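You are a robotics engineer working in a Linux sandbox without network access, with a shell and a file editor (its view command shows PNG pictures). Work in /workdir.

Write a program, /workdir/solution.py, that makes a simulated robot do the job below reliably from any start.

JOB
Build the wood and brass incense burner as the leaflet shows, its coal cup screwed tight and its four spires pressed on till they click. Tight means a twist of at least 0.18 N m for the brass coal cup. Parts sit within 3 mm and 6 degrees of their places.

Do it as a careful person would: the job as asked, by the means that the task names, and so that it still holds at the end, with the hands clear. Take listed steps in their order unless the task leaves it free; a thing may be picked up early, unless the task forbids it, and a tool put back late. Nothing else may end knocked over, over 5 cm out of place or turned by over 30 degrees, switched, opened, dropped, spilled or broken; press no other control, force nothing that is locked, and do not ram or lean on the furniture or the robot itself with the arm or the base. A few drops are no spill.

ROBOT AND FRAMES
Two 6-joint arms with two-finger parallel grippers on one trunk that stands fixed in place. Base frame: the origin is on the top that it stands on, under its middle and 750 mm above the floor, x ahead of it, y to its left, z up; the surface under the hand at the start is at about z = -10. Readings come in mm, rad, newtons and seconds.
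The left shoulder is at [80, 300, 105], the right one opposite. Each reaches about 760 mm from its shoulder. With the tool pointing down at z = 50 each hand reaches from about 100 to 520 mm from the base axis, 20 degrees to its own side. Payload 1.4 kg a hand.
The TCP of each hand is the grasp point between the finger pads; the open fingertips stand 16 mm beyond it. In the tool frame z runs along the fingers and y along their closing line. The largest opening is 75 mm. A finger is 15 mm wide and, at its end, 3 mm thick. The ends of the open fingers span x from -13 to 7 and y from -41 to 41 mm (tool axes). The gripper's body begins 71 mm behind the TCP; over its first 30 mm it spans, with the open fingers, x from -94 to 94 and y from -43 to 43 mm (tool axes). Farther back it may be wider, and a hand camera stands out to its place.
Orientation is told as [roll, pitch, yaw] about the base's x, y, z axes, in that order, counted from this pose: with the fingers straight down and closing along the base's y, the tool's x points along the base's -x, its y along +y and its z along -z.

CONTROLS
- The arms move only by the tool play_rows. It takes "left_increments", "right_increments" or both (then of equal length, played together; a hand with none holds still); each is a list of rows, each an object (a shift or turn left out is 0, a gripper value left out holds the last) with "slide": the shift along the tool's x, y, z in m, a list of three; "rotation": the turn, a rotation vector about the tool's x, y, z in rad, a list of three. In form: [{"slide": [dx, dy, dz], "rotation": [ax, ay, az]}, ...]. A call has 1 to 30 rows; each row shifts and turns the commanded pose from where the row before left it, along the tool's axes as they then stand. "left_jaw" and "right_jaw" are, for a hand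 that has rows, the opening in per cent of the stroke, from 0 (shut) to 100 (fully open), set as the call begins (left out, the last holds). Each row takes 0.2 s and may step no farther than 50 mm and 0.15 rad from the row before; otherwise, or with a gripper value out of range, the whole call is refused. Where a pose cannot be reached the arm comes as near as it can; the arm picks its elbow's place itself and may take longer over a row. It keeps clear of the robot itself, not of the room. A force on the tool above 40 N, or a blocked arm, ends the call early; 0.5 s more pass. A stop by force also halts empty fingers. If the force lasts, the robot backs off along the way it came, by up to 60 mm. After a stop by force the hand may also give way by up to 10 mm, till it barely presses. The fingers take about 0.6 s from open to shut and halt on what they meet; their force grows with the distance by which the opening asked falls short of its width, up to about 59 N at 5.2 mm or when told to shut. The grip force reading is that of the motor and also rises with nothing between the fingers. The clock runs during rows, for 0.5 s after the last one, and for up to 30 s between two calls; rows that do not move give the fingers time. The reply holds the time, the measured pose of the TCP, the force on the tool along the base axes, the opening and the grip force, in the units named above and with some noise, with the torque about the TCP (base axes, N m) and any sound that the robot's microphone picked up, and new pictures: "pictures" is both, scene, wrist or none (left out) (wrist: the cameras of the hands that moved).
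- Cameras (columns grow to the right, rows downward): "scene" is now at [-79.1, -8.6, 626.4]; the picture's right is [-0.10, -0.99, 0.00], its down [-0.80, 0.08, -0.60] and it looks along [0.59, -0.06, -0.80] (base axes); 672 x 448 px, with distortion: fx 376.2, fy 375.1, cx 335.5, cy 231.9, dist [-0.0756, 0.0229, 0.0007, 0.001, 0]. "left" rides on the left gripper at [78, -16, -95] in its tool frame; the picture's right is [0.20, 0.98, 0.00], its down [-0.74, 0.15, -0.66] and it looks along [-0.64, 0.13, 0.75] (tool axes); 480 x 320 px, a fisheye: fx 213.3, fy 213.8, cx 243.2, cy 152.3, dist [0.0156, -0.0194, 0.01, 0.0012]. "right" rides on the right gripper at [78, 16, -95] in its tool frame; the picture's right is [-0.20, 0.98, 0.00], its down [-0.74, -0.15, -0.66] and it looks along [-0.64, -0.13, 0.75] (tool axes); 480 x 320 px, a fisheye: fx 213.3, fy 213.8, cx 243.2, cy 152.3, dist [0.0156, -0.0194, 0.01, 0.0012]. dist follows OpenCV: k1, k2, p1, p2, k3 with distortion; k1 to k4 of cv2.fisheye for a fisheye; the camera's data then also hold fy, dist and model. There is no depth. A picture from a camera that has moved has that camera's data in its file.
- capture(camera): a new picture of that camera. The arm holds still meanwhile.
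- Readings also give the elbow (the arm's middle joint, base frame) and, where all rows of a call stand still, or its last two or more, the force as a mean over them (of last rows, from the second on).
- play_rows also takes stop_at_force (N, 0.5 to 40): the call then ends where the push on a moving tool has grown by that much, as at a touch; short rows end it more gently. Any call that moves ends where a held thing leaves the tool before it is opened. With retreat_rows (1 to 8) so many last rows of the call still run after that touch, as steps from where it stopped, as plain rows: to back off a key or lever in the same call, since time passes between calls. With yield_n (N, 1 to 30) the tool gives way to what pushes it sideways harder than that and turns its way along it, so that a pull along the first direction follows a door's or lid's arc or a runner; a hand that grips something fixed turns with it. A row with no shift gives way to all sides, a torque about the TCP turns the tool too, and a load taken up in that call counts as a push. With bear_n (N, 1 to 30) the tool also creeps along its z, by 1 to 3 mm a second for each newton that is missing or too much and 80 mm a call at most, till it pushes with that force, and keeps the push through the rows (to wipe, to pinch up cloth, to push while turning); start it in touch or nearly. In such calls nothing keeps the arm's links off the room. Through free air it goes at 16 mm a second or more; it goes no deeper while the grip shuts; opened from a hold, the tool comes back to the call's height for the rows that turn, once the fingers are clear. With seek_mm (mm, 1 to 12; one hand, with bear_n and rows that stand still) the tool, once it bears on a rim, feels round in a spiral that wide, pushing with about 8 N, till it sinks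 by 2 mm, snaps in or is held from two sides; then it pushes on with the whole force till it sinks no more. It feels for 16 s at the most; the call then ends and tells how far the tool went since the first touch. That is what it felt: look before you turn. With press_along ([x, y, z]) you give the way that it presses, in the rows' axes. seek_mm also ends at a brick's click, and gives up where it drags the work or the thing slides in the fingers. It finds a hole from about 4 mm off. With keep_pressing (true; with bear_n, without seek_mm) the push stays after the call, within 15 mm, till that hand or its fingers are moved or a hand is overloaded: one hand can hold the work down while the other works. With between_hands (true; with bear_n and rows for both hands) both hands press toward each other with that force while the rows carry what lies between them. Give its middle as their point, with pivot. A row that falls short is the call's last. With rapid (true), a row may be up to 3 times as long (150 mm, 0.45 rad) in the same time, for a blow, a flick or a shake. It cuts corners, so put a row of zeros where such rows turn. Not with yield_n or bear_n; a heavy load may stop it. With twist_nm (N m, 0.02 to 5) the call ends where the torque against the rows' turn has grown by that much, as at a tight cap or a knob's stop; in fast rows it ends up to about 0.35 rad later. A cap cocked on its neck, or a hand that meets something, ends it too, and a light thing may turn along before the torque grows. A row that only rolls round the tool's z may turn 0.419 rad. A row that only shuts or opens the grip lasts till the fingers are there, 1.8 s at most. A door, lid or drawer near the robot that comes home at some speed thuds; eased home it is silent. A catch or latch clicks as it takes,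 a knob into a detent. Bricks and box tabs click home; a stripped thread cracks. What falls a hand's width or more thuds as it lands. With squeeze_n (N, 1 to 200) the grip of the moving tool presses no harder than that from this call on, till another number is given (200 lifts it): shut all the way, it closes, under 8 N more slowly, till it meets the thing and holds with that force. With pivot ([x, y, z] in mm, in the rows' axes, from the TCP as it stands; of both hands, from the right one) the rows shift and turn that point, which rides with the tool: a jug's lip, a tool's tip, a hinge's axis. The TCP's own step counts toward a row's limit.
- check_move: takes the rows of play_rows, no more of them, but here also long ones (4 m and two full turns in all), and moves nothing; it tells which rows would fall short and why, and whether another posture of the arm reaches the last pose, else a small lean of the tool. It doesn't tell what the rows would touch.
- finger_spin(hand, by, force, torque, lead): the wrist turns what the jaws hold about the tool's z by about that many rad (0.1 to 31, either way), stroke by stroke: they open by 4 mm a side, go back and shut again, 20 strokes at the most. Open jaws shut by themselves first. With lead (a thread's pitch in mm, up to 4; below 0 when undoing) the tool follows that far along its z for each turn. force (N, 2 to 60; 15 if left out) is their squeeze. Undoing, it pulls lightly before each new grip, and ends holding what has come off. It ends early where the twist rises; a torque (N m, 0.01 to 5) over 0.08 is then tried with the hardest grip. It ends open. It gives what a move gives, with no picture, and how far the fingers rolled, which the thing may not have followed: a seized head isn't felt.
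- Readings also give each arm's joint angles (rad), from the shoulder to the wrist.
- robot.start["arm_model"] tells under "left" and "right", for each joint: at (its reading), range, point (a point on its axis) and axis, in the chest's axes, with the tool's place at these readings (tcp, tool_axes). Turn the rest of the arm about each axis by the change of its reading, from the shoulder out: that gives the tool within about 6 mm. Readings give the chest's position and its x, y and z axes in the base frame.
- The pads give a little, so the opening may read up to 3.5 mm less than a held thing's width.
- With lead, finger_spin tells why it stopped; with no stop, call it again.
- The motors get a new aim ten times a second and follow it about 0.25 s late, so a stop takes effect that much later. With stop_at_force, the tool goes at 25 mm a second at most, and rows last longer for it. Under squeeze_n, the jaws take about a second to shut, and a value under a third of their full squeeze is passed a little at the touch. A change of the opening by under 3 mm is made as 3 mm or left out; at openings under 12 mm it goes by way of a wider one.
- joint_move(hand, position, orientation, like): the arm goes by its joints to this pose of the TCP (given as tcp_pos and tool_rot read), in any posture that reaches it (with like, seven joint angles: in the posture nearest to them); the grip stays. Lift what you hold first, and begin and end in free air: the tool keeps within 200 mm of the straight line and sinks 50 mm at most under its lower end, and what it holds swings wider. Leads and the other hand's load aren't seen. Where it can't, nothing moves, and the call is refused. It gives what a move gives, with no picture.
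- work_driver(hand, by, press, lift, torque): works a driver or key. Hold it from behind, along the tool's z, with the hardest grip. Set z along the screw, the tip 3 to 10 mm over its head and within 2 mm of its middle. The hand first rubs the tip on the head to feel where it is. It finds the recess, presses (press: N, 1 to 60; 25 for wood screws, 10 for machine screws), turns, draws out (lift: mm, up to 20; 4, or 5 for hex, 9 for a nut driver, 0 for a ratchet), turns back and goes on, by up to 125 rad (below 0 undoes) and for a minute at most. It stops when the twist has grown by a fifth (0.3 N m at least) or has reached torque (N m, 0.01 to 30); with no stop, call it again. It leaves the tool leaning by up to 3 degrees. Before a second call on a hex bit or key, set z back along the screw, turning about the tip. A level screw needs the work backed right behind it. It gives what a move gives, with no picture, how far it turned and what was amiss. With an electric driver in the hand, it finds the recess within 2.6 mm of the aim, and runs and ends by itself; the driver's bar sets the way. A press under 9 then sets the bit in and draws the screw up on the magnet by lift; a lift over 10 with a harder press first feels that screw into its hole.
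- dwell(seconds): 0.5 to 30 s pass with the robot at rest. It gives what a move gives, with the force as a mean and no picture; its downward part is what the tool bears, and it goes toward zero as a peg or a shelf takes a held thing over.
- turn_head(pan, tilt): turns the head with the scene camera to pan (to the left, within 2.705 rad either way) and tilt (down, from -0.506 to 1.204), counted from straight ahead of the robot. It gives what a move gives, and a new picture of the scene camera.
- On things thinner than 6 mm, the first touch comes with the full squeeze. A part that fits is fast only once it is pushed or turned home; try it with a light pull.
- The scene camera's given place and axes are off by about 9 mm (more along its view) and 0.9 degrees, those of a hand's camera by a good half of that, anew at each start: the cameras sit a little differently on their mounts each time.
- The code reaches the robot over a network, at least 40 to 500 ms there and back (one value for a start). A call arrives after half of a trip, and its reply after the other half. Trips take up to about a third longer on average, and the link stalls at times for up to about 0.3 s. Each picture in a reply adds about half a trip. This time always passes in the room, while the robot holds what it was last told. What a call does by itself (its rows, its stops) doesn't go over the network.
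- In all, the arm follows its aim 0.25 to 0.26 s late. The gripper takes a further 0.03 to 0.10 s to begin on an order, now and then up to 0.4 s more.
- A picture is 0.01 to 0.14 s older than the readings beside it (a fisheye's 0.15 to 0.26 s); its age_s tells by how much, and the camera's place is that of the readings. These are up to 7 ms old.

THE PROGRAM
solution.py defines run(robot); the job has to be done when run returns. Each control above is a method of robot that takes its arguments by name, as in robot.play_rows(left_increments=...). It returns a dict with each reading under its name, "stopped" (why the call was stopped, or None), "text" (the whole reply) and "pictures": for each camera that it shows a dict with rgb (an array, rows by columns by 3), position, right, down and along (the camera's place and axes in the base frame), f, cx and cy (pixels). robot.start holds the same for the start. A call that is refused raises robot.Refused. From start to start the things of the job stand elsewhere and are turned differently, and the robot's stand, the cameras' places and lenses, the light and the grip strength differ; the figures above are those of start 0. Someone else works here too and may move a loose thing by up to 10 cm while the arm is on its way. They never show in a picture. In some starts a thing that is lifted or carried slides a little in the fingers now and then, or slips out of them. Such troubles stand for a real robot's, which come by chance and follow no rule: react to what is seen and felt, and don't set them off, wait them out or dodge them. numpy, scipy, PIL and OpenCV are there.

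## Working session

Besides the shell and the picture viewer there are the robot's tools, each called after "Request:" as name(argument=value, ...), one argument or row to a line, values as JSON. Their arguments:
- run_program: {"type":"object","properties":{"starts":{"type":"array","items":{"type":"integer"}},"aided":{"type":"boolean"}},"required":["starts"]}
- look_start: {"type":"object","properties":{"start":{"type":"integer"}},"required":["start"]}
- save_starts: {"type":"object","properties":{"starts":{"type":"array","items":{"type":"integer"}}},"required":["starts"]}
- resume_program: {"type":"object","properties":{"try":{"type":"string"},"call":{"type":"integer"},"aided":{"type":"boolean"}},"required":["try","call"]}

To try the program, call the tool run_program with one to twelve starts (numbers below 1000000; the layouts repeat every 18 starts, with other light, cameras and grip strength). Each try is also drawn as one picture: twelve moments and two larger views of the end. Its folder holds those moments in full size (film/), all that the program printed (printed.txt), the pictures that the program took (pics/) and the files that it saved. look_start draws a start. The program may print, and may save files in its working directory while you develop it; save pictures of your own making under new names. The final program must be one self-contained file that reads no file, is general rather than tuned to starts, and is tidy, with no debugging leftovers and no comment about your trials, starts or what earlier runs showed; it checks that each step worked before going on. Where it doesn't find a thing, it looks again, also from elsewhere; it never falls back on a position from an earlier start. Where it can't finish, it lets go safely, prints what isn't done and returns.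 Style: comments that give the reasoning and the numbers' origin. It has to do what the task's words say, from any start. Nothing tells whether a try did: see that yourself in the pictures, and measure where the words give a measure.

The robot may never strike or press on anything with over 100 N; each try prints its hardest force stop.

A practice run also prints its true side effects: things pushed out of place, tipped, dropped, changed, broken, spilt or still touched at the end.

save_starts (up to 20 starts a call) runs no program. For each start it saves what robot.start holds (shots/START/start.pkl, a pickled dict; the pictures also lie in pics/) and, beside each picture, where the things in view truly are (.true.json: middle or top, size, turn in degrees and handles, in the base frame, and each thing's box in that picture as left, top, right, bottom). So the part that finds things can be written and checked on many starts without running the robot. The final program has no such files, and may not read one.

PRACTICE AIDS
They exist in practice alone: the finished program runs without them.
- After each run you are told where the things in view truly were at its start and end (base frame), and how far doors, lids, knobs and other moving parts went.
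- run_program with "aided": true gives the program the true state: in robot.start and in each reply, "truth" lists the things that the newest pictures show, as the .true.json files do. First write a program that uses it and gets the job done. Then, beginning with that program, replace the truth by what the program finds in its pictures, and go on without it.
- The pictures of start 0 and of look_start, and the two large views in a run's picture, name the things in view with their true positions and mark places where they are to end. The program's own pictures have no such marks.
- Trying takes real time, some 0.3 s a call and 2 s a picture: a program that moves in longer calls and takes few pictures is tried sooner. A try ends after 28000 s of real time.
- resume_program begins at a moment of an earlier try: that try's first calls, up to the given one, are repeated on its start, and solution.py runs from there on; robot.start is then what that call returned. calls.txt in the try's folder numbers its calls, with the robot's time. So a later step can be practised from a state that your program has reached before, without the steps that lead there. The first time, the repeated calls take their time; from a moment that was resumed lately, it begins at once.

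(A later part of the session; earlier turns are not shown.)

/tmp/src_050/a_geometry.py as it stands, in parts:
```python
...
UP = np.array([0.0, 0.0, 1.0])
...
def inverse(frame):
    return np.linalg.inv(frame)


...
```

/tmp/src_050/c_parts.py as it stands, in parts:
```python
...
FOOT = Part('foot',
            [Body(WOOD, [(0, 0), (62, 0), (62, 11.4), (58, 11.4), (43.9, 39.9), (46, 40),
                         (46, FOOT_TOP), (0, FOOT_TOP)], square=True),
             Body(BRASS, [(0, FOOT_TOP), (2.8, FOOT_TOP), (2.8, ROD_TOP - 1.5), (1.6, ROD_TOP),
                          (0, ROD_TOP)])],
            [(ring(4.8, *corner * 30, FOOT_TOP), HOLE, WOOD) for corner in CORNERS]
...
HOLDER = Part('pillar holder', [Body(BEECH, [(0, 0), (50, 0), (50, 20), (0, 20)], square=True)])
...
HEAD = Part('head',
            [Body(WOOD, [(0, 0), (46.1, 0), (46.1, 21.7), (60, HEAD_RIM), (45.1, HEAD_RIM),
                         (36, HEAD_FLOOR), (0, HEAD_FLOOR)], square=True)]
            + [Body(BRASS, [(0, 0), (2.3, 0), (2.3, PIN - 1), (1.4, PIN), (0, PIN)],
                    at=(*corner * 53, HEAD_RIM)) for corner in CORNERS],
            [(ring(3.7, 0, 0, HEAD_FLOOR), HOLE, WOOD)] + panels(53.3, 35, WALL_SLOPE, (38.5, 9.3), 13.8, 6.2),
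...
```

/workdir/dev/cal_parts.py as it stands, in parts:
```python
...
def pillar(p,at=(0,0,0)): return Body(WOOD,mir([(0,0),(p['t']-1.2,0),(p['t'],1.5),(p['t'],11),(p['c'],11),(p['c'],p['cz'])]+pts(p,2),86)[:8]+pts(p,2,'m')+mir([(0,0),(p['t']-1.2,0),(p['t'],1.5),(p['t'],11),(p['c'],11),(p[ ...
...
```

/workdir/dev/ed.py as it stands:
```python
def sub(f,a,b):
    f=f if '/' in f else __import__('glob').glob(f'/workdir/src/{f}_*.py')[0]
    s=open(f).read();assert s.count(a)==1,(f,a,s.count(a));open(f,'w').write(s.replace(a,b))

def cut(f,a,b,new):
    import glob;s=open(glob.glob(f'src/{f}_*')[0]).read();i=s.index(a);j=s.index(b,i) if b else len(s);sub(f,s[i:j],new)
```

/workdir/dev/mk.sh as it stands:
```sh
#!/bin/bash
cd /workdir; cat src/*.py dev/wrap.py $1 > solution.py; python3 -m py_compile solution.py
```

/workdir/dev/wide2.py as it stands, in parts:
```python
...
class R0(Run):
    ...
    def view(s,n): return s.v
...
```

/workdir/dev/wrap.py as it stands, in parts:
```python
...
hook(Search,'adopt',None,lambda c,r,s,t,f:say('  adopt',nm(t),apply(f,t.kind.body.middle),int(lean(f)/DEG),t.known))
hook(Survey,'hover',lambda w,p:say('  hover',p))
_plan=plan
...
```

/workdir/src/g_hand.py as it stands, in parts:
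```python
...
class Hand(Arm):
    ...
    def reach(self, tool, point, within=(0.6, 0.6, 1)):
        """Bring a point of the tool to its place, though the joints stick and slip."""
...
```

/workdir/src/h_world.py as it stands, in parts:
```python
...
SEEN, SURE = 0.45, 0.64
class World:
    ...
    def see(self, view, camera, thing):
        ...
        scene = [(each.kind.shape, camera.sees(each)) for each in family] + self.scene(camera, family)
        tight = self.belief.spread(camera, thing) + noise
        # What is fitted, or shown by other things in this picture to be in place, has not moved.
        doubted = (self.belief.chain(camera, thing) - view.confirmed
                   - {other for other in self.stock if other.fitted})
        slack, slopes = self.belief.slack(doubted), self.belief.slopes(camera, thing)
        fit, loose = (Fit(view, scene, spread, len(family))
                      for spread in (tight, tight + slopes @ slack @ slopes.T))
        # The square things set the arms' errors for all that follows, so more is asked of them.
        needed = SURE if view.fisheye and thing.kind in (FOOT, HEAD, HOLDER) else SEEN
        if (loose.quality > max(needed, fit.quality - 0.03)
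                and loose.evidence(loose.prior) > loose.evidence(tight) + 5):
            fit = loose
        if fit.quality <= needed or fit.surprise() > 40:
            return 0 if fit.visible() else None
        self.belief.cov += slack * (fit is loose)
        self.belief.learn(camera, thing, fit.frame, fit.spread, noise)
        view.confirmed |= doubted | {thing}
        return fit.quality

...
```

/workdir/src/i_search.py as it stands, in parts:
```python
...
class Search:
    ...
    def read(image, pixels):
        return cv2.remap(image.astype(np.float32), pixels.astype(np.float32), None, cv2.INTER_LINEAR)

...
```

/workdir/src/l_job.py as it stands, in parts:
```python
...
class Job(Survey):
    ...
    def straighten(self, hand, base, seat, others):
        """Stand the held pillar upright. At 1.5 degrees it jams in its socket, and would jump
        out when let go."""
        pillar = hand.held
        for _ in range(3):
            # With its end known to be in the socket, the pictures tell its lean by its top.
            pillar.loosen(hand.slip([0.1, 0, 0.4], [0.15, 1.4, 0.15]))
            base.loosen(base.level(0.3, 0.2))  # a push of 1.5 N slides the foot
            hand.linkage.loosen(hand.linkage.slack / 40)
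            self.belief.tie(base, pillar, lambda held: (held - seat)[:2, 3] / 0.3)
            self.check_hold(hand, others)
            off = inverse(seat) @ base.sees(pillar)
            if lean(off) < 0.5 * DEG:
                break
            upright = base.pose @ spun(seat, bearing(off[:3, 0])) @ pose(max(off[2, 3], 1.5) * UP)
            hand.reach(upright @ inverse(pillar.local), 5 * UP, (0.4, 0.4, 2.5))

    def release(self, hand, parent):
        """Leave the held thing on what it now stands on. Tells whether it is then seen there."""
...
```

View /workdir/v/a.png

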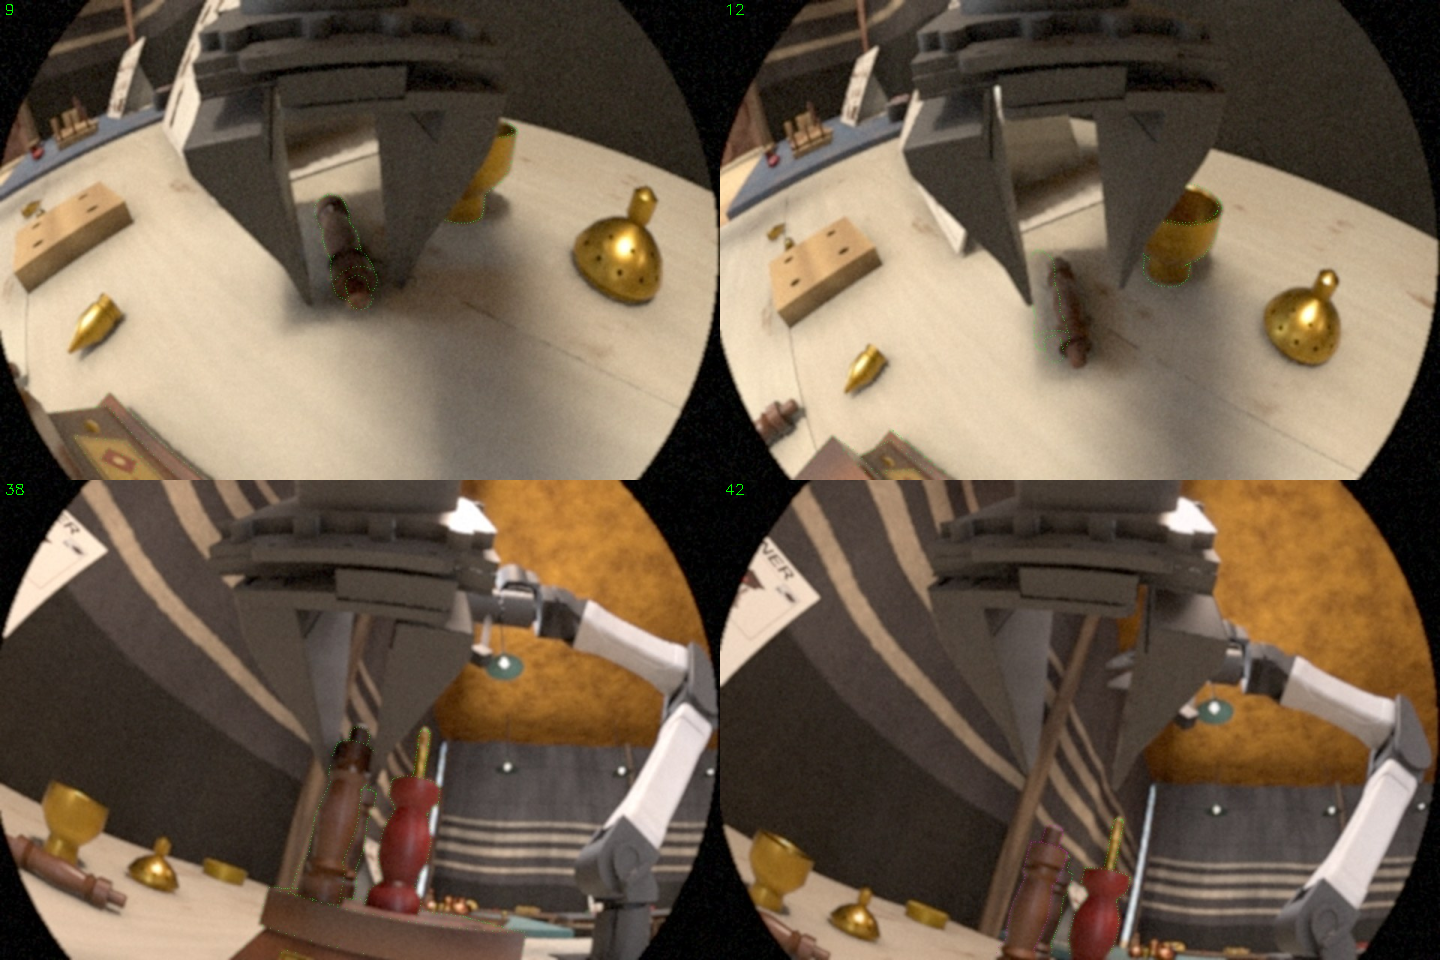

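```bash
cd /workdir && python3 - <<'E'
exec(open('dev/ed.py').read())
sub('h','''        # The square things set the arms' errors for all that follows, so more is asked of them.
        needed = SURE if view.fisheye and thing.kind in (FOOT, HEAD, HOLDER) else SEEN
        if (loose.quality > max(needed, fit.quality - 0.03)
''','''        # More is asked of a close look that says that something has moved by itself, and of
        # one at a square thing, since that sets the arm's errors for all that follows.
        strict = SURE if view.fisheye and thing.parent is not camera.parent else SEEN
        needed = strict if thing.kind in (FOOT, HEAD, HOLDER) else SEEN
        if (loose.quality > max(strict, fit.quality - 0.03)
''')
sub('l','''        pillar = hand.held
        for _ in range(3):
''','''        pillar = hand.held
        slack, pillar.slack = pillar.slack, 0 * pillar.slack
        for _ in range(3):
''')
sub('l','''            hand.reach(upright @ inverse(pillar.local), 5 * UP, (0.4, 0.4, 2.5))
''','''            hand.reach(upright @ inverse(pillar.local), 5 * UP, (0.4, 0.4, 2.5))
        pillar.slack = slack
''')
E
dev/mk.sh
```

```text
(no output)
```

Request:
run_program(
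  starts=[87,88,89,90,91,92,93,94,95,96,97,98],
  aided=true,
)

```text
start 87: the program ran to its end; ended at 28 s after 11 calls; force stops 0; side effects: none; picture: runs/056_start87/film.png
truly, at the start (base frame, mm): incense burner foot middle [340.0, -177.0, 74.0], turned -87.0 degrees; turned pillar middle [128.0, 131.0, 51.0], turned -64.0 degrees; turned pillar middle [151.0, 84.0, 51.0], turned -64.0 degrees; turned pillar middle [82.0, 108.0, 51.0], turned -64.0 degrees; turned pillar middle [104.0, 61.0, 51.0], turned -64.0 degrees; red middle spindle middle [155.0, -13.0, 30.0], turned -138.0 degrees; incense burner head middle [271.0, 38.0, 27.0], turned 173.0 degrees; pierced brass dome middle [275.0, -338.0, 24.0], turned 1.0 degrees; brass coal cup middle [194.0, -160.0, 26.0], turned 91.0 degrees; brass corner spire middle [161.0, 219.0, 6.0], turned 136.0 degrees; brass corner spire middle [214.0, 306.0, 6.0], turned 131.0 degrees; brass corner spire middle [339.0, 188.0, 6.0], turned -35.0 degrees; brass corner spire middle [403.0, 208.0, 6.0], turned 30.0 degrees; leaflet middle [582.0, 152.0, 131.0], turned -94.0 degrees; tin of brass polish middle [616.0, -429.0, 13.0], turned -77.0 degrees; pillar holder middle [116.0, 96.0, 9.0], turned -64.0 degrees
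truly, at the end (base frame, mm): incense burner foot middle [340.0, -177.0, 74.0], turned -87.0 degrees; turned pillar middle [128.0, 131.0, 51.0], turned -64.0 degrees; turned pillar middle [151.0, 84.0, 51.0], turned -64.0 degrees; turned pillar middle [82.0, 108.0, 51.0], turned -64.0 degrees; turned pillar middle [104.0, 61.0, 51.0], turned -64.0 degrees; red middle spindle middle [155.0, -13.0, 30.0], turned -138.0 degrees; incense burner head middle [271.0, 38.0, 27.0], turned 173.0 degrees; pierced brass dome middle [275.0, -338.0, 24.0], turned 1.0 degrees; brass coal cup middle [194.0, -160.0, 26.0], turned 91.0 degrees; brass corner spire middle [161.0, 219.0, 6.0], turned 136.0 degrees; brass corner spire middle [214.0, 306.0, 6.0], turned 131.0 degrees; brass corner spire middle [339.0, 188.0, 6.0], turned -35.0 degrees; brass corner spire middle [403.0, 208.0, 6.0], turned 30.0 degrees
print('BUILT')
         ~~~~~~~^^
  File "solution.py", line 2244, in build
    self.take_stock()
    ~~~~~~~~~~~~~~~^^
  File "solution.py", line 1894, in take_stock
    if thing.known and self.look(self.hover(thing.middle + 90 * UP, [hand]), [thing]):
                                 ~~~~~~~~~~^^^^^^^^^^^^^^^^^^^^^^^^^^^^^^^^
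  File "solution.py", line 2330, in new
    c=before(*a,**k) if before else None
      ~~~~~~^^^^^^^^
TypeError: <lambda>() takes 2 positional arguments but 3 were given

start 88: the program ran to its end; ended at 25 s after 11 calls; force stops 0; side effects: none; picture: runs/056_start88/film.png
truly, at the start (base frame, mm): incense burner foot middle [212.0, -26.0, 72.0], turned 105.0 degrees; turned pillar middle [293.0, 155.0, 49.0], turned -96.0 degrees; turned pillar middle [288.0, 103.0, 49.0], turned -96.0 degrees; turned pillar middle [242.0, 161.0, 49.0], turned -96.0 degrees; turned pillar middle [236.0, 109.0, 49.0], turned -96.0 degrees; red middle spindle middle [486.0, 29.0, 29.0], turned 23.0 degrees; incense burner head middle [365.0, -227.0, 25.0], turned -172.0 degrees; pierced brass dome middle [372.0, -86.0, 22.0], turned -49.0 degrees; brass coal cup middle [498.0, -182.0, 24.0], turned -129.0 degrees; brass corner spire middle [301.0, 307.0, 4.0], turned -144.0 degrees; brass corner spire middle [396.0, 99.0, 4.0], turned 118.0 degrees; brass corner spire middle [271.0, 400.0, 4.0], turned -114.0 degrees; brass corner spire middle [450.0, 100.0, 4.0], turned -150.0 degrees; pillar holder middle [265.0, 132.0, 7.0], turned -96.0 degrees; tin of brass polish middle [664.0, -529.0, 11.0], turned -83.0 degrees; leaflet middle [676.0, 13.0, 129.0], turned -94.0 degrees
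truly, at the end (base frame, mm): incense burner foot middle [212.0, -26.0, 72.0], turned 105.0 degrees; turned pillar middle [293.0, 155.0, 49.0], turned -96.0 degrees; turned pillar middle [288.0, 103.0, 49.0], turned -96.0 degrees; turned pillar middle [242.0, 161.0, 49.0], turned -96.0 degrees; turned pillar middle [236.0, 109.0, 49.0], turned -96.0 degrees; red middle spindle middle [486.0, 29.0, 29.0], turned 23.0 degrees; incense burner head middle [365.0, -227.0, 25.0], turned -172.0 degrees; pierced brass dome middle [372.0, -86.0, 22.0], turned -49.0 degrees; brass coal cup middle [498.0, -182.0, 24.0], turned -129.0 degrees; brass corner spire middle [301.0, 307.0, 4.0], turned -144.0 degrees; brass corner spire middle [396.0, 99.0, 4.0], turned 118.0 degrees; brass corner spire middle [271.0, 400.0, 4.0], turned -114.0 degrees; brass corner spire middle [450.0, 100.0, 4.0], turned -150.0 degrees
print('BUILT')
         ~~~~~~~^^
  File "solution.py", line 2244, in build
    self.take_stock()
    ~~~~~~~~~~~~~~~^^
  File "solution.py", line 1894, in take_stock
    if thing.known and self.look(self.hover(thing.middle + 90 * UP, [hand]), [thing]):
                                 ~~~~~~~~~~^^^^^^^^^^^^^^^^^^^^^^^^^^^^^^^^
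  File "solution.py", line 2330, in new
    c=before(*a,**k) if before else None
      ~~~~~~^^^^^^^^
TypeError: <lambda>() takes 2 positional arguments but 3 were given

start 89: the program ran to its end; ended at 26 s after 11 calls; force stops 0; side effects: none; picture: runs/056_start89/film.png
truly, at the start (base frame, mm): incense burner foot middle [297.0, -208.0, 71.0], turned -71.0 degrees; turned pillar middle [238.0, 104.0, 47.0], turned -83.0 degrees; turned pillar middle [245.0, 52.0, 47.0], turned -83.0 degrees; turned pillar middle [186.0, 97.0, 47.0], turned -83.0 degrees; turned pillar middle [193.0, 46.0, 47.0], turned -83.0 degrees; red middle spindle middle [454.0, -124.0, 27.0], turned -35.0 degrees; incense burner head middle [382.0, -391.0, 23.0], turned -68.0 degrees; pierced brass dome middle [107.0, -117.0, 20.0], turned 35.0 degrees; brass coal cup middle [155.0, -542.0, 22.0], turned -77.0 degrees; brass corner spire middle [461.0, 73.0, 3.0], turned 91.0 degrees; brass corner spire middle [246.0, -54.0, 3.0], turned -131.0 degrees; brass corner spire middle [151.0, -41.0, 3.0], turned 79.0 degrees; brass corner spire middle [337.0, -73.0, 3.0], turned -13.0 degrees; pillar holder middle [215.0, 75.0, 5.0], turned -83.0 degrees; leaflet middle [600.0, -7.0, 128.0], turned -88.0 degrees; tin of brass polish middle [593.0, -599.0, 9.0], turned -80.0 degrees
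truly, at the end (base frame, mm): incense burner foot middle [297.0, -208.0, 71.0], turned -71.0 degrees; turned pillar middle [238.0, 104.0, 47.0], turned -83.0 degrees; turned pillar middle [245.0, 52.0, 47.0], turned -83.0 degrees; turned pillar middle [186.0, 97.0, 47.0], turned -83.0 degrees; turned pillar middle [193.0, 46.0, 47.0], turned -83.0 degrees; red middle spindle middle [454.0, -124.0, 27.0], turned -35.0 degrees; incense burner head middle [382.0, -391.0, 23.0], turned -68.0 degrees; pierced brass dome middle [107.0, -117.0, 20.0], turned 35.0 degrees; brass coal cup middle [155.0, -542.0, 22.0], turned -77.0 degrees; brass corner spire middle [461.0, 73.0, 3.0], turned 91.0 degrees; brass corner spire middle [246.0, -54.0, 3.0], turned -131.0 degrees; brass corner spire middle [151.0, -41.0, 3.0], turned 79.0 degrees; brass corner spire middle [337.0, -73.0, 3.0], turned -13.0 degrees
print('BUILT')
         ~~~~~~~^^
  File "solution.py", line 2244, in build
    self.take_stock()
    ~~~~~~~~~~~~~~~^^
  File "solution.py", line 1894, in take_stock
    if thing.known and self.look(self.hover(thing.middle + 90 * UP, [hand]), [thing]):
                                 ~~~~~~~~~~^^^^^^^^^^^^^^^^^^^^^^^^^^^^^^^^
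  File "solution.py", line 2330, in new
    c=before(*a,**k) if before else None
      ~~~~~~^^^^^^^^
TypeError: <lambda>() takes 2 positional arguments but 3 were given

start 90: the program ran to its end; ended at 25 s after 11 calls; force stops 0; side effects: none; picture: runs/056_start90/film.png
truly, at the start (base frame, mm): incense burner foot middle [413.0, -102.0, 72.0], turned -170.0 degrees; turned pillar middle [277.0, 87.0, 49.0], turned -111.0 degrees; turned pillar middle [258.0, 39.0, 49.0], turned -111.0 degrees; turned pillar middle [229.0, 106.0, 49.0], turned -111.0 degrees; turned pillar middle [210.0, 58.0, 49.0], turned -111.0 degrees; red middle spindle middle [366.0, 84.0, 28.0], turned -139.0 degrees; incense burner head middle [461.0, -376.0, 25.0], turned 179.0 degrees; pierced brass dome middle [296.0, -210.0, 22.0], turned -116.0 degrees; brass coal cup middle [469.0, -571.0, 24.0], turned -158.0 degrees; brass corner spire middle [430.0, 195.0, 4.0], turned 36.0 degrees; brass corner spire middle [381.0, 141.0, 4.0], turned -1.0 degrees; brass corner spire middle [352.0, 25.0, 4.0], turned 36.0 degrees; brass corner spire middle [261.0, -52.0, 4.0], turned -51.0 degrees; pillar holder middle [244.0, 73.0, 7.0], turned -111.0 degrees; leaflet middle [639.0, -33.0, 129.0], turned -94.0 degrees; tin of brass polish middle [703.0, -534.0, 11.0], turned -75.0 degrees
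truly, at the end (base frame, mm): incense burner foot middle [413.0, -102.0, 72.0], turned -170.0 degrees; turned pillar middle [277.0, 87.0, 49.0], turned -111.0 degrees; turned pillar middle [258.0, 39.0, 49.0], turned -111.0 degrees; turned pillar middle [229.0, 106.0, 49.0], turned -111.0 degrees; turned pillar middle [210.0, 58.0, 49.0], turned -111.0 degrees; red middle spindle middle [366.0, 84.0, 28.0], turned -139.0 degrees; incense burner head middle [461.0, -376.0, 25.0], turned 179.0 degrees; pierced brass dome middle [296.0, -210.0, 22.0], turned -116.0 degrees; brass coal cup middle [469.0, -571.0, 24.0], turned -158.0 degrees; brass corner spire middle [430.0, 195.0, 4.0], turned 36.0 degrees; brass corner spire middle [381.0, 141.0, 4.0], turned -1.0 degrees; brass corner spire middle [352.0, 25.0, 4.0], turned 36.0 degrees; brass corner spire middle [261.0, -52.0, 4.0], turned -51.0 degrees
print('BUILT')
         ~~~~~~~^^
  File "solution.py", line 2244, in build
    self.take_stock()
    ~~~~~~~~~~~~~~~^^
  File "solution.py", line 1894, in take_stock
    if thing.known and self.look(self.hover(thing.middle + 90 * UP, [hand]), [thing]):
                                 ~~~~~~~~~~^^^^^^^^^^^^^^^^^^^^^^^^^^^^^^^^
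  File "solution.py", line 2330, in new
    c=before(*a,**k) if before else None
      ~~~~~~^^^^^^^^
TypeError: <lambda>() takes 2 positional arguments but 3 were given

start 91: the program ran to its end; ended at 24 s after 11 calls; force stops 0; side effects: none; picture: runs/056_start91/film.png
truly, at the start (base frame, mm): incense burner foot middle [307.0, -35.0, 74.0], turned 91.0 degrees; turned pillar middle [306.0, 137.0, 51.0], turned -78.0 degrees; turned pillar middle [317.0, 86.0, 51.0], turned -78.0 degrees; turned pillar middle [255.0, 126.0, 51.0], turned -78.0 degrees; turned pillar middle [266.0, 75.0, 51.0], turned -78.0 degrees; red middle spindle middle [104.0, 71.0, 31.0], turned 111.0 degrees; incense burner head middle [442.0, -320.0, 27.0], turned -3.0 degrees; pierced brass dome middle [493.0, -525.0, 24.0], turned -141.0 degrees; brass coal cup middle [266.0, -187.0, 26.0], turned -79.0 degrees; brass corner spire middle [454.0, -11.0, 6.0], turned 112.0 degrees; brass corner spire middle [445.0, 286.0, 6.0], turned 168.0 degrees; brass corner spire middle [412.0, 60.0, 6.0], turned 70.0 degrees; brass corner spire middle [476.0, 75.0, 6.0], turned 28.0 degrees; pillar holder middle [286.0, 106.0, 9.0], turned -78.0 degrees; leaflet middle [625.0, 195.0, 131.0], turned -90.0 degrees; tin of brass polish middle [723.0, -473.0, 13.0], turned -75.0 degrees
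truly, at the end (base frame, mm): incense burner foot middle [307.0, -35.0, 74.0], turned 91.0 degrees; turned pillar middle [306.0, 137.0, 51.0], turned -78.0 degrees; turned pillar middle [317.0, 86.0, 51.0], turned -78.0 degrees; turned pillar middle [255.0, 126.0, 51.0], turned -78.0 degrees; turned pillar middle [266.0, 75.0, 51.0], turned -78.0 degrees; red middle spindle middle [104.0, 71.0, 31.0], turned 111.0 degrees; incense burner head middle [442.0, -320.0, 27.0], turned -3.0 degrees; pierced brass dome middle [493.0, -525.0, 24.0], turned -141.0 degrees; brass coal cup middle [266.0, -187.0, 26.0], turned -79.0 degrees; brass corner spire middle [454.0, -11.0, 6.0], turned 112.0 degrees; brass corner spire middle [445.0, 286.0, 6.0], turned 168.0 degrees; brass corner spire middle [412.0, 60.0, 6.0], turned 70.0 degrees; brass corner spire middle [476.0, 75.0, 6.0], turned 28.0 degrees
print('BUILT')
         ~~~~~~~^^
  File "solution.py", line 2244, in build
    self.take_stock()
    ~~~~~~~~~~~~~~~^^
  File "solution.py", line 1894, in take_stock
    if thing.known and self.look(self.hover(thing.middle + 90 * UP, [hand]), [thing]):
                                 ~~~~~~~~~~^^^^^^^^^^^^^^^^^^^^^^^^^^^^^^^^
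  File "solution.py", line 2330, in new
    c=before(*a,**k) if before else None
      ~~~~~~^^^^^^^^
TypeError: <lambda>() takes 2 positional arguments but 3 were given

start 92: the program ran to its end; ended at 29 s after 11 calls; force stops 0; side effects: none; picture: runs/056_start92/film.png
truly, at the start (base frame, mm): incense burner foot middle [428.0, -143.0, 71.0], turned 141.0 degrees; turned pillar middle [362.0, 153.0, 48.0], turned -120.0 degrees; turned pillar middle [336.0, 108.0, 48.0], turned -120.0 degrees; turned pillar middle [317.0, 179.0, 48.0], turned -120.0 degrees; turned pillar middle [291.0, 134.0, 48.0], turned -120.0 degrees; red middle spindle middle [429.0, 222.0, 28.0], turned 26.0 degrees; incense burner head middle [223.0, -119.0, 24.0], turned -140.0 degrees; pierced brass dome middle [355.0, -340.0, 21.0], turned 133.0 degrees; brass coal cup middle [496.0, -365.0, 23.0], turned 179.0 degrees; brass corner spire middle [116.0, 221.0, 4.0], turned -45.0 degrees; brass corner spire middle [182.0, 229.0, 4.0], turned -96.0 degrees; brass corner spire middle [309.0, 40.0, 4.0], turned 145.0 degrees; brass corner spire middle [207.0, 99.0, 4.0], turned 38.0 degrees; pillar holder middle [327.0, 144.0, 6.0], turned -120.0 degrees; leaflet middle [599.0, 186.0, 129.0], turned -90.0 degrees; tin of brass polish middle [705.0, -492.0, 10.0], turned -77.0 degrees
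truly, at the end (base frame, mm): incense burner foot middle [428.0, -143.0, 71.0], turned 141.0 degrees; turned pillar middle [362.0, 153.0, 48.0], turned -120.0 degrees; turned pillar middle [336.0, 108.0, 48.0], turned -120.0 degrees; turned pillar middle [317.0, 179.0, 48.0], turned -120.0 degrees; turned pillar middle [291.0, 134.0, 48.0], turned -120.0 degrees; red middle spindle middle [429.0, 222.0, 28.0], turned 26.0 degrees; incense burner head middle [223.0, -119.0, 24.0], turned -140.0 degrees; pierced brass dome middle [355.0, -340.0, 21.0], turned 133.0 degrees; brass coal cup middle [496.0, -365.0, 23.0], turned 179.0 degrees; brass corner spire middle [116.0, 221.0, 4.0], turned -45.0 degrees; brass corner spire middle [182.0, 229.0, 4.0], turned -96.0 degrees; brass corner spire middle [309.0, 40.0, 4.0], turned 145.0 degrees; brass corner spire middle [207.0, 99.0, 4.0], turned 38.0 degrees
print('BUILT')
         ~~~~~~~^^
  File "solution.py", line 2244, in build
    self.take_stock()
    ~~~~~~~~~~~~~~~^^
  File "solution.py", line 1894, in take_stock
    if thing.known and self.look(self.hover(thing.middle + 90 * UP, [hand]), [thing]):
                                 ~~~~~~~~~~^^^^^^^^^^^^^^^^^^^^^^^^^^^^^^^^
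  File "solution.py", line 2330, in new
    c=before(*a,**k) if before else None
      ~~~~~~^^^^^^^^
TypeError: <lambda>() takes 2 positional arguments but 3 were given

start 93: the program ran to its end; ended at 25 s after 11 calls; force stops 0; side effects: none; picture: runs/056_start93/film.png
truly, at the start (base frame, mm): incense burner foot middle [400.0, -187.0, 73.0], turned -49.0 degrees; turned pillar middle [319.0, 62.0, 50.0], turned -94.0 degrees; turned pillar middle [315.0, 10.0, 50.0], turned -94.0 degrees; turned pillar middle [267.0, 65.0, 50.0], turned -94.0 degrees; turned pillar middle [263.0, 13.0, 50.0], turned -94.0 degrees; red middle spindle middle [319.0, 199.0, 30.0], turned 106.0 degrees; incense burner head middle [420.0, -475.0, 26.0], turned -151.0 degrees; pierced brass dome middle [229.0, -454.0, 23.0], turned 36.0 degrees; brass coal cup middle [472.0, -336.0, 25.0], turned 154.0 degrees; brass corner spire middle [166.0, -53.0, 5.0], turned 111.0 degrees; brass corner spire middle [261.0, 263.0, 5.0], turned 152.0 degrees; brass corner spire middle [199.0, 52.0, 5.0], turned -92.0 degrees; brass corner spire middle [380.0, 114.0, 5.0], turned 7.0 degrees; leaflet middle [552.0, 135.0, 130.0], turned -90.0 degrees; pillar holder middle [291.0, 37.0, 8.0], turned -94.0 degrees; tin of brass polish middle [667.0, -586.0, 12.0], turned -81.0 degrees
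truly, at the end (base frame, mm): incense burner foot middle [400.0, -187.0, 73.0], turned -49.0 degrees; turned pillar middle [319.0, 62.0, 50.0], turned -94.0 degrees; turned pillar middle [315.0, 10.0, 50.0], turned -94.0 degrees; turned pillar middle [267.0, 65.0, 50.0], turned -94.0 degrees; turned pillar middle [263.0, 13.0, 50.0], turned -94.0 degrees; red middle spindle middle [319.0, 199.0, 30.0], turned 106.0 degrees; incense burner head middle [420.0, -475.0, 26.0], turned -151.0 degrees; pierced brass dome middle [229.0, -454.0, 23.0], turned 36.0 degrees; brass coal cup middle [472.0, -336.0, 25.0], turned 154.0 degrees; brass corner spire middle [166.0, -53.0, 5.0], turned 111.0 degrees; brass corner spire middle [261.0, 263.0, 5.0], turned 152.0 degrees; brass corner spire middle [199.0, 52.0, 5.0], turned -92.0 degrees; brass corner spire middle [380.0, 114.0, 5.0], turned 7.0 degrees
print('BUILT')
         ~~~~~~~^^
  File "solution.py", line 2244, in build
    self.take_stock()
    ~~~~~~~~~~~~~~~^^
  File "solution.py", line 1894, in take_stock
    if thing.known and self.look(self.hover(thing.middle + 90 * UP, [hand]), [thing]):
                                 ~~~~~~~~~~^^^^^^^^^^^^^^^^^^^^^^^^^^^^^^^^
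  File "solution.py", line 2330, in new
    c=before(*a,**k) if before else None
      ~~~~~~^^^^^^^^
TypeError: <lambda>() takes 2 positional arguments but 3 were given

start 94: the program ran to its end; ended at 28 s after 11 calls; force stops 0; side effects: none; picture: runs/056_start94/film.png
truly, at the start (base frame, mm): incense burner foot middle [284.0, -118.0, 69.0], turned 11.0 degrees; turned pillar middle [373.0, 164.0, 46.0], turned -90.0 degrees; turned pillar middle [373.0, 112.0, 46.0], turned -90.0 degrees; turned pillar middle [321.0, 164.0, 46.0], turned -90.0 degrees; turned pillar middle [321.0, 112.0, 46.0], turned -90.0 degrees; red middle spindle middle [359.0, 292.0, 26.0], turned -28.0 degrees; incense burner head middle [249.0, -399.0, 22.0], turned -147.0 degrees; pierced brass dome middle [513.0, -202.0, 19.0], turned 109.0 degrees; brass coal cup middle [522.0, -103.0, 21.0], turned 49.0 degrees; brass corner spire middle [335.0, -11.0, 2.0], turned -158.0 degrees; brass corner spire middle [323.0, 239.0, 2.0], turned 90.0 degrees; brass corner spire middle [158.0, 38.0, 2.0], turned 113.0 degrees; brass corner spire middle [310.0, 316.0, 2.0], turned 32.0 degrees; pillar holder middle [347.0, 138.0, 4.0], turned -90.0 degrees; leaflet middle [597.0, 206.0, 127.0], turned -107.0 degrees; tin of brass polish middle [647.0, -496.0, 8.0], turned -84.0 degrees
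truly, at the end (base frame, mm): incense burner foot middle [284.0, -118.0, 69.0], turned 11.0 degrees; turned pillar middle [373.0, 164.0, 46.0], turned -90.0 degrees; turned pillar middle [373.0, 112.0, 46.0], turned -90.0 degrees; turned pillar middle [321.0, 164.0, 46.0], turned -90.0 degrees; turned pillar middle [321.0, 112.0, 46.0], turned -90.0 degrees; red middle spindle middle [359.0, 292.0, 26.0], turned -28.0 degrees; incense burner head middle [249.0, -399.0, 22.0], turned -147.0 degrees; pierced brass dome middle [513.0, -202.0, 19.0], turned 109.0 degrees; brass coal cup middle [522.0, -103.0, 21.0], turned 49.0 degrees; brass corner spire middle [335.0, -11.0, 2.0], turned -158.0 degrees; brass corner spire middle [323.0, 239.0, 2.0], turned 90.0 degrees; brass corner spire middle [158.0, 38.0, 2.0], turned 113.0 degrees; brass corner spire middle [310.0, 316.0, 2.0], turned 32.0 degrees
print('BUILT')
         ~~~~~~~^^
  File "solution.py", line 2244, in build
    self.take_stock()
    ~~~~~~~~~~~~~~~^^
  File "solution.py", line 1894, in take_stock
    if thing.known and self.look(self.hover(thing.middle + 90 * UP, [hand]), [thing]):
                                 ~~~~~~~~~~^^^^^^^^^^^^^^^^^^^^^^^^^^^^^^^^
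  File "solution.py", line 2330, in new
    c=before(*a,**k) if before else None
      ~~~~~~^^^^^^^^
TypeError: <lambda>() takes 2 positional arguments but 3 were given

start 95: the program ran to its end; ended at 25 s after 11 calls; force stops 0; side effects: none; picture: runs/056_start95/film.png
truly, at the start (base frame, mm): incense burner foot middle [309.0, -65.0, 66.0], turned -129.0 degrees; turned pillar middle [226.0, 139.0, 43.0], turned -66.0 degrees; turned pillar middle [248.0, 91.0, 43.0], turned -66.0 degrees; turned pillar middle [179.0, 117.0, 43.0], turned -66.0 degrees; turned pillar middle [200.0, 70.0, 43.0], turned -66.0 degrees; red middle spindle middle [252.0, 284.0, 23.0], turned 23.0 degrees; incense burner head middle [346.0, -288.0, 19.0], turned 13.0 degrees; pierced brass dome middle [507.0, -284.0, 16.0], turned 36.0 degrees; brass coal cup middle [182.0, -256.0, 18.0], turned 21.0 degrees; brass corner spire middle [535.0, 65.0, -2.0], turned -160.0 degrees; brass corner spire middle [211.0, 390.0, -2.0], turned 166.0 degrees; brass corner spire middle [484.0, 72.0, -2.0], turned 14.0 degrees; brass corner spire middle [507.0, 214.0, -2.0], turned -47.0 degrees; pillar holder middle [213.0, 104.0, 1.0], turned -66.0 degrees; leaflet middle [680.0, 108.0, 123.0], turned -91.0 degrees; tin of brass polish middle [714.0, -445.0, 5.0], turned -77.0 degrees
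truly, at the end (base frame, mm): incense burner foot middle [309.0, -65.0, 66.0], turned -129.0 degrees; turned pillar middle [226.0, 139.0, 43.0], turned -66.0 degrees; turned pillar middle [248.0, 91.0, 43.0], turned -66.0 degrees; turned pillar middle [179.0, 117.0, 43.0], turned -66.0 degrees; turned pillar middle [200.0, 70.0, 43.0], turned -66.0 degrees; red middle spindle middle [252.0, 284.0, 23.0], turned 23.0 degrees; incense burner head middle [346.0, -288.0, 19.0], turned 13.0 degrees; pierced brass dome middle [507.0, -284.0, 16.0], turned 36.0 degrees; brass coal cup middle [182.0, -256.0, 18.0], turned 21.0 degrees; brass corner spire middle [535.0, 65.0, -2.0], turned -160.0 degrees; brass corner spire middle [211.0, 390.0, -2.0], turned 166.0 degrees; brass corner spire middle [484.0, 72.0, -2.0], turned 14.0 degrees; brass corner spire middle [507.0, 214.0, -2.0], turned -47.0 degrees
print('BUILT')
         ~~~~~~~^^
  File "solution.py", line 2244, in build
    self.take_stock()
    ~~~~~~~~~~~~~~~^^
  File "solution.py", line 1894, in take_stock
    if thing.known and self.look(self.hover(thing.middle + 90 * UP, [hand]), [thing]):
                                 ~~~~~~~~~~^^^^^^^^^^^^^^^^^^^^^^^^^^^^^^^^
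  File "solution.py", line 2330, in new
    c=before(*a,**k) if before else None
      ~~~~~~^^^^^^^^
TypeError: <lambda>() takes 2 positional arguments but 3 were given

start 96: the program ran to its end; ended at 29 s after 15 calls; force stops 0; side effects: none; picture: runs/056_start96/film.png
truly, at the start (base frame, mm): incense burner foot middle [202.0, -214.0, 74.0], turned 9.0 degrees; turned pillar middle [285.0, -26.0, 51.0], turned -126.0 degrees; turned pillar middle [255.0, -68.0, 51.0], turned -126.0 degrees; turned pillar middle [243.0, 5.0, 51.0], turned -126.0 degrees; turned pillar middle [213.0, -37.0, 51.0], turned -126.0 degrees; red middle spindle middle [244.0, 178.0, 31.0], turned 57.0 degrees; incense burner head middle [219.0, -447.0, 27.0], turned 48.0 degrees; pierced brass dome middle [388.0, -369.0, 24.0], turned 91.0 degrees; brass coal cup middle [378.0, -598.0, 26.0], turned -150.0 degrees; brass corner spire middle [395.0, 8.0, 6.0], turned -96.0 degrees; brass corner spire middle [351.0, -289.0, 6.0], turned 31.0 degrees; brass corner spire middle [365.0, -193.0, 6.0], turned 103.0 degrees; brass corner spire middle [52.0, 80.0, 6.0], turned -15.0 degrees; pillar holder middle [249.0, -31.0, 9.0], turned -126.0 degrees; leaflet middle [654.0, -87.0, 131.0], turned -100.0 degrees; black cake of wool middle [665.0, 624.0, 29.0], turned -93.0 degrees
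truly, at the end (base frame, mm): incense burner foot middle [202.0, -214.0, 74.0], turned 9.0 degrees; turned pillar middle [285.0, -26.0, 51.0], turned -126.0 degrees; turned pillar middle [255.0, -68.0, 51.0], turned -126.0 degrees; turned pillar middle [243.0, 5.0, 51.0], turned -126.0 degrees; turned pillar middle [213.0, -37.0, 51.0], turned -126.0 degrees; red middle spindle middle [244.0, 178.0, 31.0], turned 57.0 degrees; incense burner head middle [219.0, -447.0, 27.0], turned 48.0 degrees; pierced brass dome middle [388.0, -369.0, 24.0], turned 91.0 degrees; brass coal cup middle [378.0, -598.0, 26.0], turned -150.0 degrees; brass corner spire middle [395.0, 8.0, 6.0], turned -96.0 degrees; brass corner spire middle [351.0, -289.0, 6.0], turned 31.0 degrees; brass corner spire middle [365.0, -193.0, 6.0], turned 103.0 degrees; brass corner spire middle [52.0, 80.0, 6.0], turned -15.0 degrees
print('BUILT')
         ~~~~~~~^^
  File "solution.py", line 2244, in build
    self.take_stock()
    ~~~~~~~~~~~~~~~^^
  File "solution.py", line 1894, in take_stock
    if thing.known and self.look(self.hover(thing.middle + 90 * UP, [hand]), [thing]):
                                 ~~~~~~~~~~^^^^^^^^^^^^^^^^^^^^^^^^^^^^^^^^
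  File "solution.py", line 2330, in new
    c=before(*a,**k) if before else None
      ~~~~~~^^^^^^^^
TypeError: <lambda>() takes 2 positional arguments but 3 were given

start 97: the program ran to its end; ended at 32 s after 15 calls; force stops 0; side effects: none; picture: runs/056_start97/film.png
truly, at the start (base frame, mm): incense burner foot middle [309.0, -425.0, 75.0], turned -23.0 degrees; turned pillar middle [241.0, 85.0, 52.0], turned -63.0 degrees; turned pillar middle [264.0, 38.0, 52.0], turned -63.0 degrees; turned pillar middle [195.0, 61.0, 52.0], turned -63.0 degrees; turned pillar middle [218.0, 15.0, 52.0], turned -63.0 degrees; red middle spindle middle [154.0, -85.0, 32.0], turned -151.0 degrees; incense burner head middle [304.0, -158.0, 28.0], turned 137.0 degrees; pierced brass dome middle [48.0, -482.0, 25.0], turned -51.0 degrees; brass coal cup middle [135.0, -183.0, 27.0], turned 142.0 degrees; brass corner spire middle [400.0, 98.0, 7.0], turned 31.0 degrees; brass corner spire middle [60.0, -108.0, 7.0], turned -82.0 degrees; brass corner spire middle [345.0, 90.0, 7.0], turned 77.0 degrees; brass corner spire middle [71.0, 46.0, 7.0], turned -79.0 degrees; leaflet middle [569.0, -118.0, 132.0], turned -92.0 degrees; pillar holder middle [229.0, 50.0, 10.0], turned -63.0 degrees; tin of brass polish middle [563.0, -580.0, 14.0], turned -78.0 degrees
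truly, at the end (base frame, mm): incense burner foot middle [309.0, -425.0, 75.0], turned -23.0 degrees; turned pillar middle [241.0, 85.0, 52.0], turned -63.0 degrees; turned pillar middle [264.0, 38.0, 52.0], turned -63.0 degrees; turned pillar middle [195.0, 61.0, 52.0], turned -63.0 degrees; turned pillar middle [218.0, 15.0, 52.0], turned -63.0 degrees; red middle spindle middle [154.0, -85.0, 32.0], turned -151.0 degrees; incense burner head middle [304.0, -158.0, 28.0], turned 137.0 degrees; pierced brass dome middle [48.0, -482.0, 25.0], turned -51.0 degrees; brass coal cup middle [135.0, -183.0, 27.0], turned 142.0 degrees; brass corner spire middle [400.0, 98.0, 7.0], turned 31.0 degrees; brass corner spire middle [60.0, -108.0, 7.0], turned -82.0 degrees; brass corner spire middle [345.0, 90.0, 7.0], turned 77.0 degrees; brass corner spire middle [71.0, 46.0, 7.0], turned -79.0 degrees
print('BUILT')
         ~~~~~~~^^
  File "solution.py", line 2244, in build
    self.take_stock()
    ~~~~~~~~~~~~~~~^^
  File "solution.py", line 1894, in take_stock
    if thing.known and self.look(self.hover(thing.middle + 90 * UP, [hand]), [thing]):
                                 ~~~~~~~~~~^^^^^^^^^^^^^^^^^^^^^^^^^^^^^^^^
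  File "solution.py", line 2330, in new
    c=before(*a,**k) if before else None
      ~~~~~~^^^^^^^^
TypeError: <lambda>() takes 2 positional arguments but 3 were given

start 98: the program ran to its end; ended at 24 s after 11 calls; force stops 0; side effects: none; picture: runs/056_start98/film.png
truly, at the start (base frame, mm): incense burner foot middle [432.0, -159.0, 73.0], turned -6.0 degrees; turned pillar middle [237.0, -7.0, 50.0], turned -90.0 degrees; turned pillar middle [237.0, -59.0, 50.0], turned -90.0 degrees; turned pillar middle [185.0, -7.0, 50.0], turned -90.0 degrees; turned pillar middle [185.0, -59.0, 50.0], turned -90.0 degrees; red middle spindle middle [277.0, -251.0, 30.0], turned -93.0 degrees; incense burner head middle [306.0, -515.0, 26.0], turned -102.0 degrees; pierced brass dome middle [432.0, -298.0, 23.0], turned 141.0 degrees; brass coal cup middle [184.0, -357.0, 25.0], turned 91.0 degrees; brass corner spire middle [310.0, 211.0, 6.0], turned -80.0 degrees; brass corner spire middle [308.0, -33.0, 6.0], turned -35.0 degrees; brass corner spire middle [251.0, 101.0, 6.0], turned -78.0 degrees; brass corner spire middle [299.0, 273.0, 6.0], turned 18.0 degrees; leaflet middle [653.0, -120.0, 131.0], turned -94.0 degrees; pillar holder middle [211.0, -33.0, 8.0], turned -90.0 degrees; tin of brass polish middle [672.0, -587.0, 12.0], turned -81.0 degrees
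truly, at the end (base frame, mm): incense burner foot middle [432.0, -159.0, 73.0], turned -6.0 degrees; turned pillar middle [237.0, -7.0, 50.0], turned -90.0 degrees; turned pillar middle [237.0, -59.0, 50.0], turned -90.0 degrees; turned pillar middle [185.0, -7.0, 50.0], turned -90.0 degrees; turned pillar middle [185.0, -59.0, 50.0], turned -90.0 degrees; red middle spindle middle [277.0, -251.0, 30.0], turned -93.0 degrees; incense burner head middle [306.0, -515.0, 26.0], turned -102.0 degrees; pierced brass dome middle [432.0, -298.0, 23.0], turned 141.0 degrees; brass coal cup middle [184.0, -357.0, 25.0], turned 91.0 degrees; brass corner spire middle [310.0, 211.0, 6.0], turned -80.0 degrees; brass corner spire middle [308.0, -33.0, 6.0], turned -35.0 degrees; brass corner spire middle [251.0, 101.0, 6.0], turned -78.0 degrees; brass corner spire middle [299.0, 273.0, 6.0], turned 18.0 degrees
print('BUILT')
         ~~~~~~~^^
  File "solution.py", line 2244, in build
    self.take_stock()
    ~~~~~~~~~~~~~~~^^
  File "solution.py", line 1894, in take_stock
    if thing.known and self.look(self.hover(thing.middle + 90 * UP, [hand]), [thing]):
                                 ~~~~~~~~~~^^^^^^^^^^^^^^^^^^^^^^^^^^^^^^^^
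  File "solution.py", line 2330, in new
    c=before(*a,**k) if before else None
      ~~~~~~^^^^^^^^
TypeError: <lambda>() takes 2 positional arguments but 3 were given
```

```bash
cd /workdir && sed -i "s/hook(Survey,'hover',lambda w,p:say/hook(Survey,'hover',lambda w,p,*a:say/" dev/wrap.py && dev/mk.sh && rm -rf runs/056_*/rec.pkl
```

```text
(no output)
```

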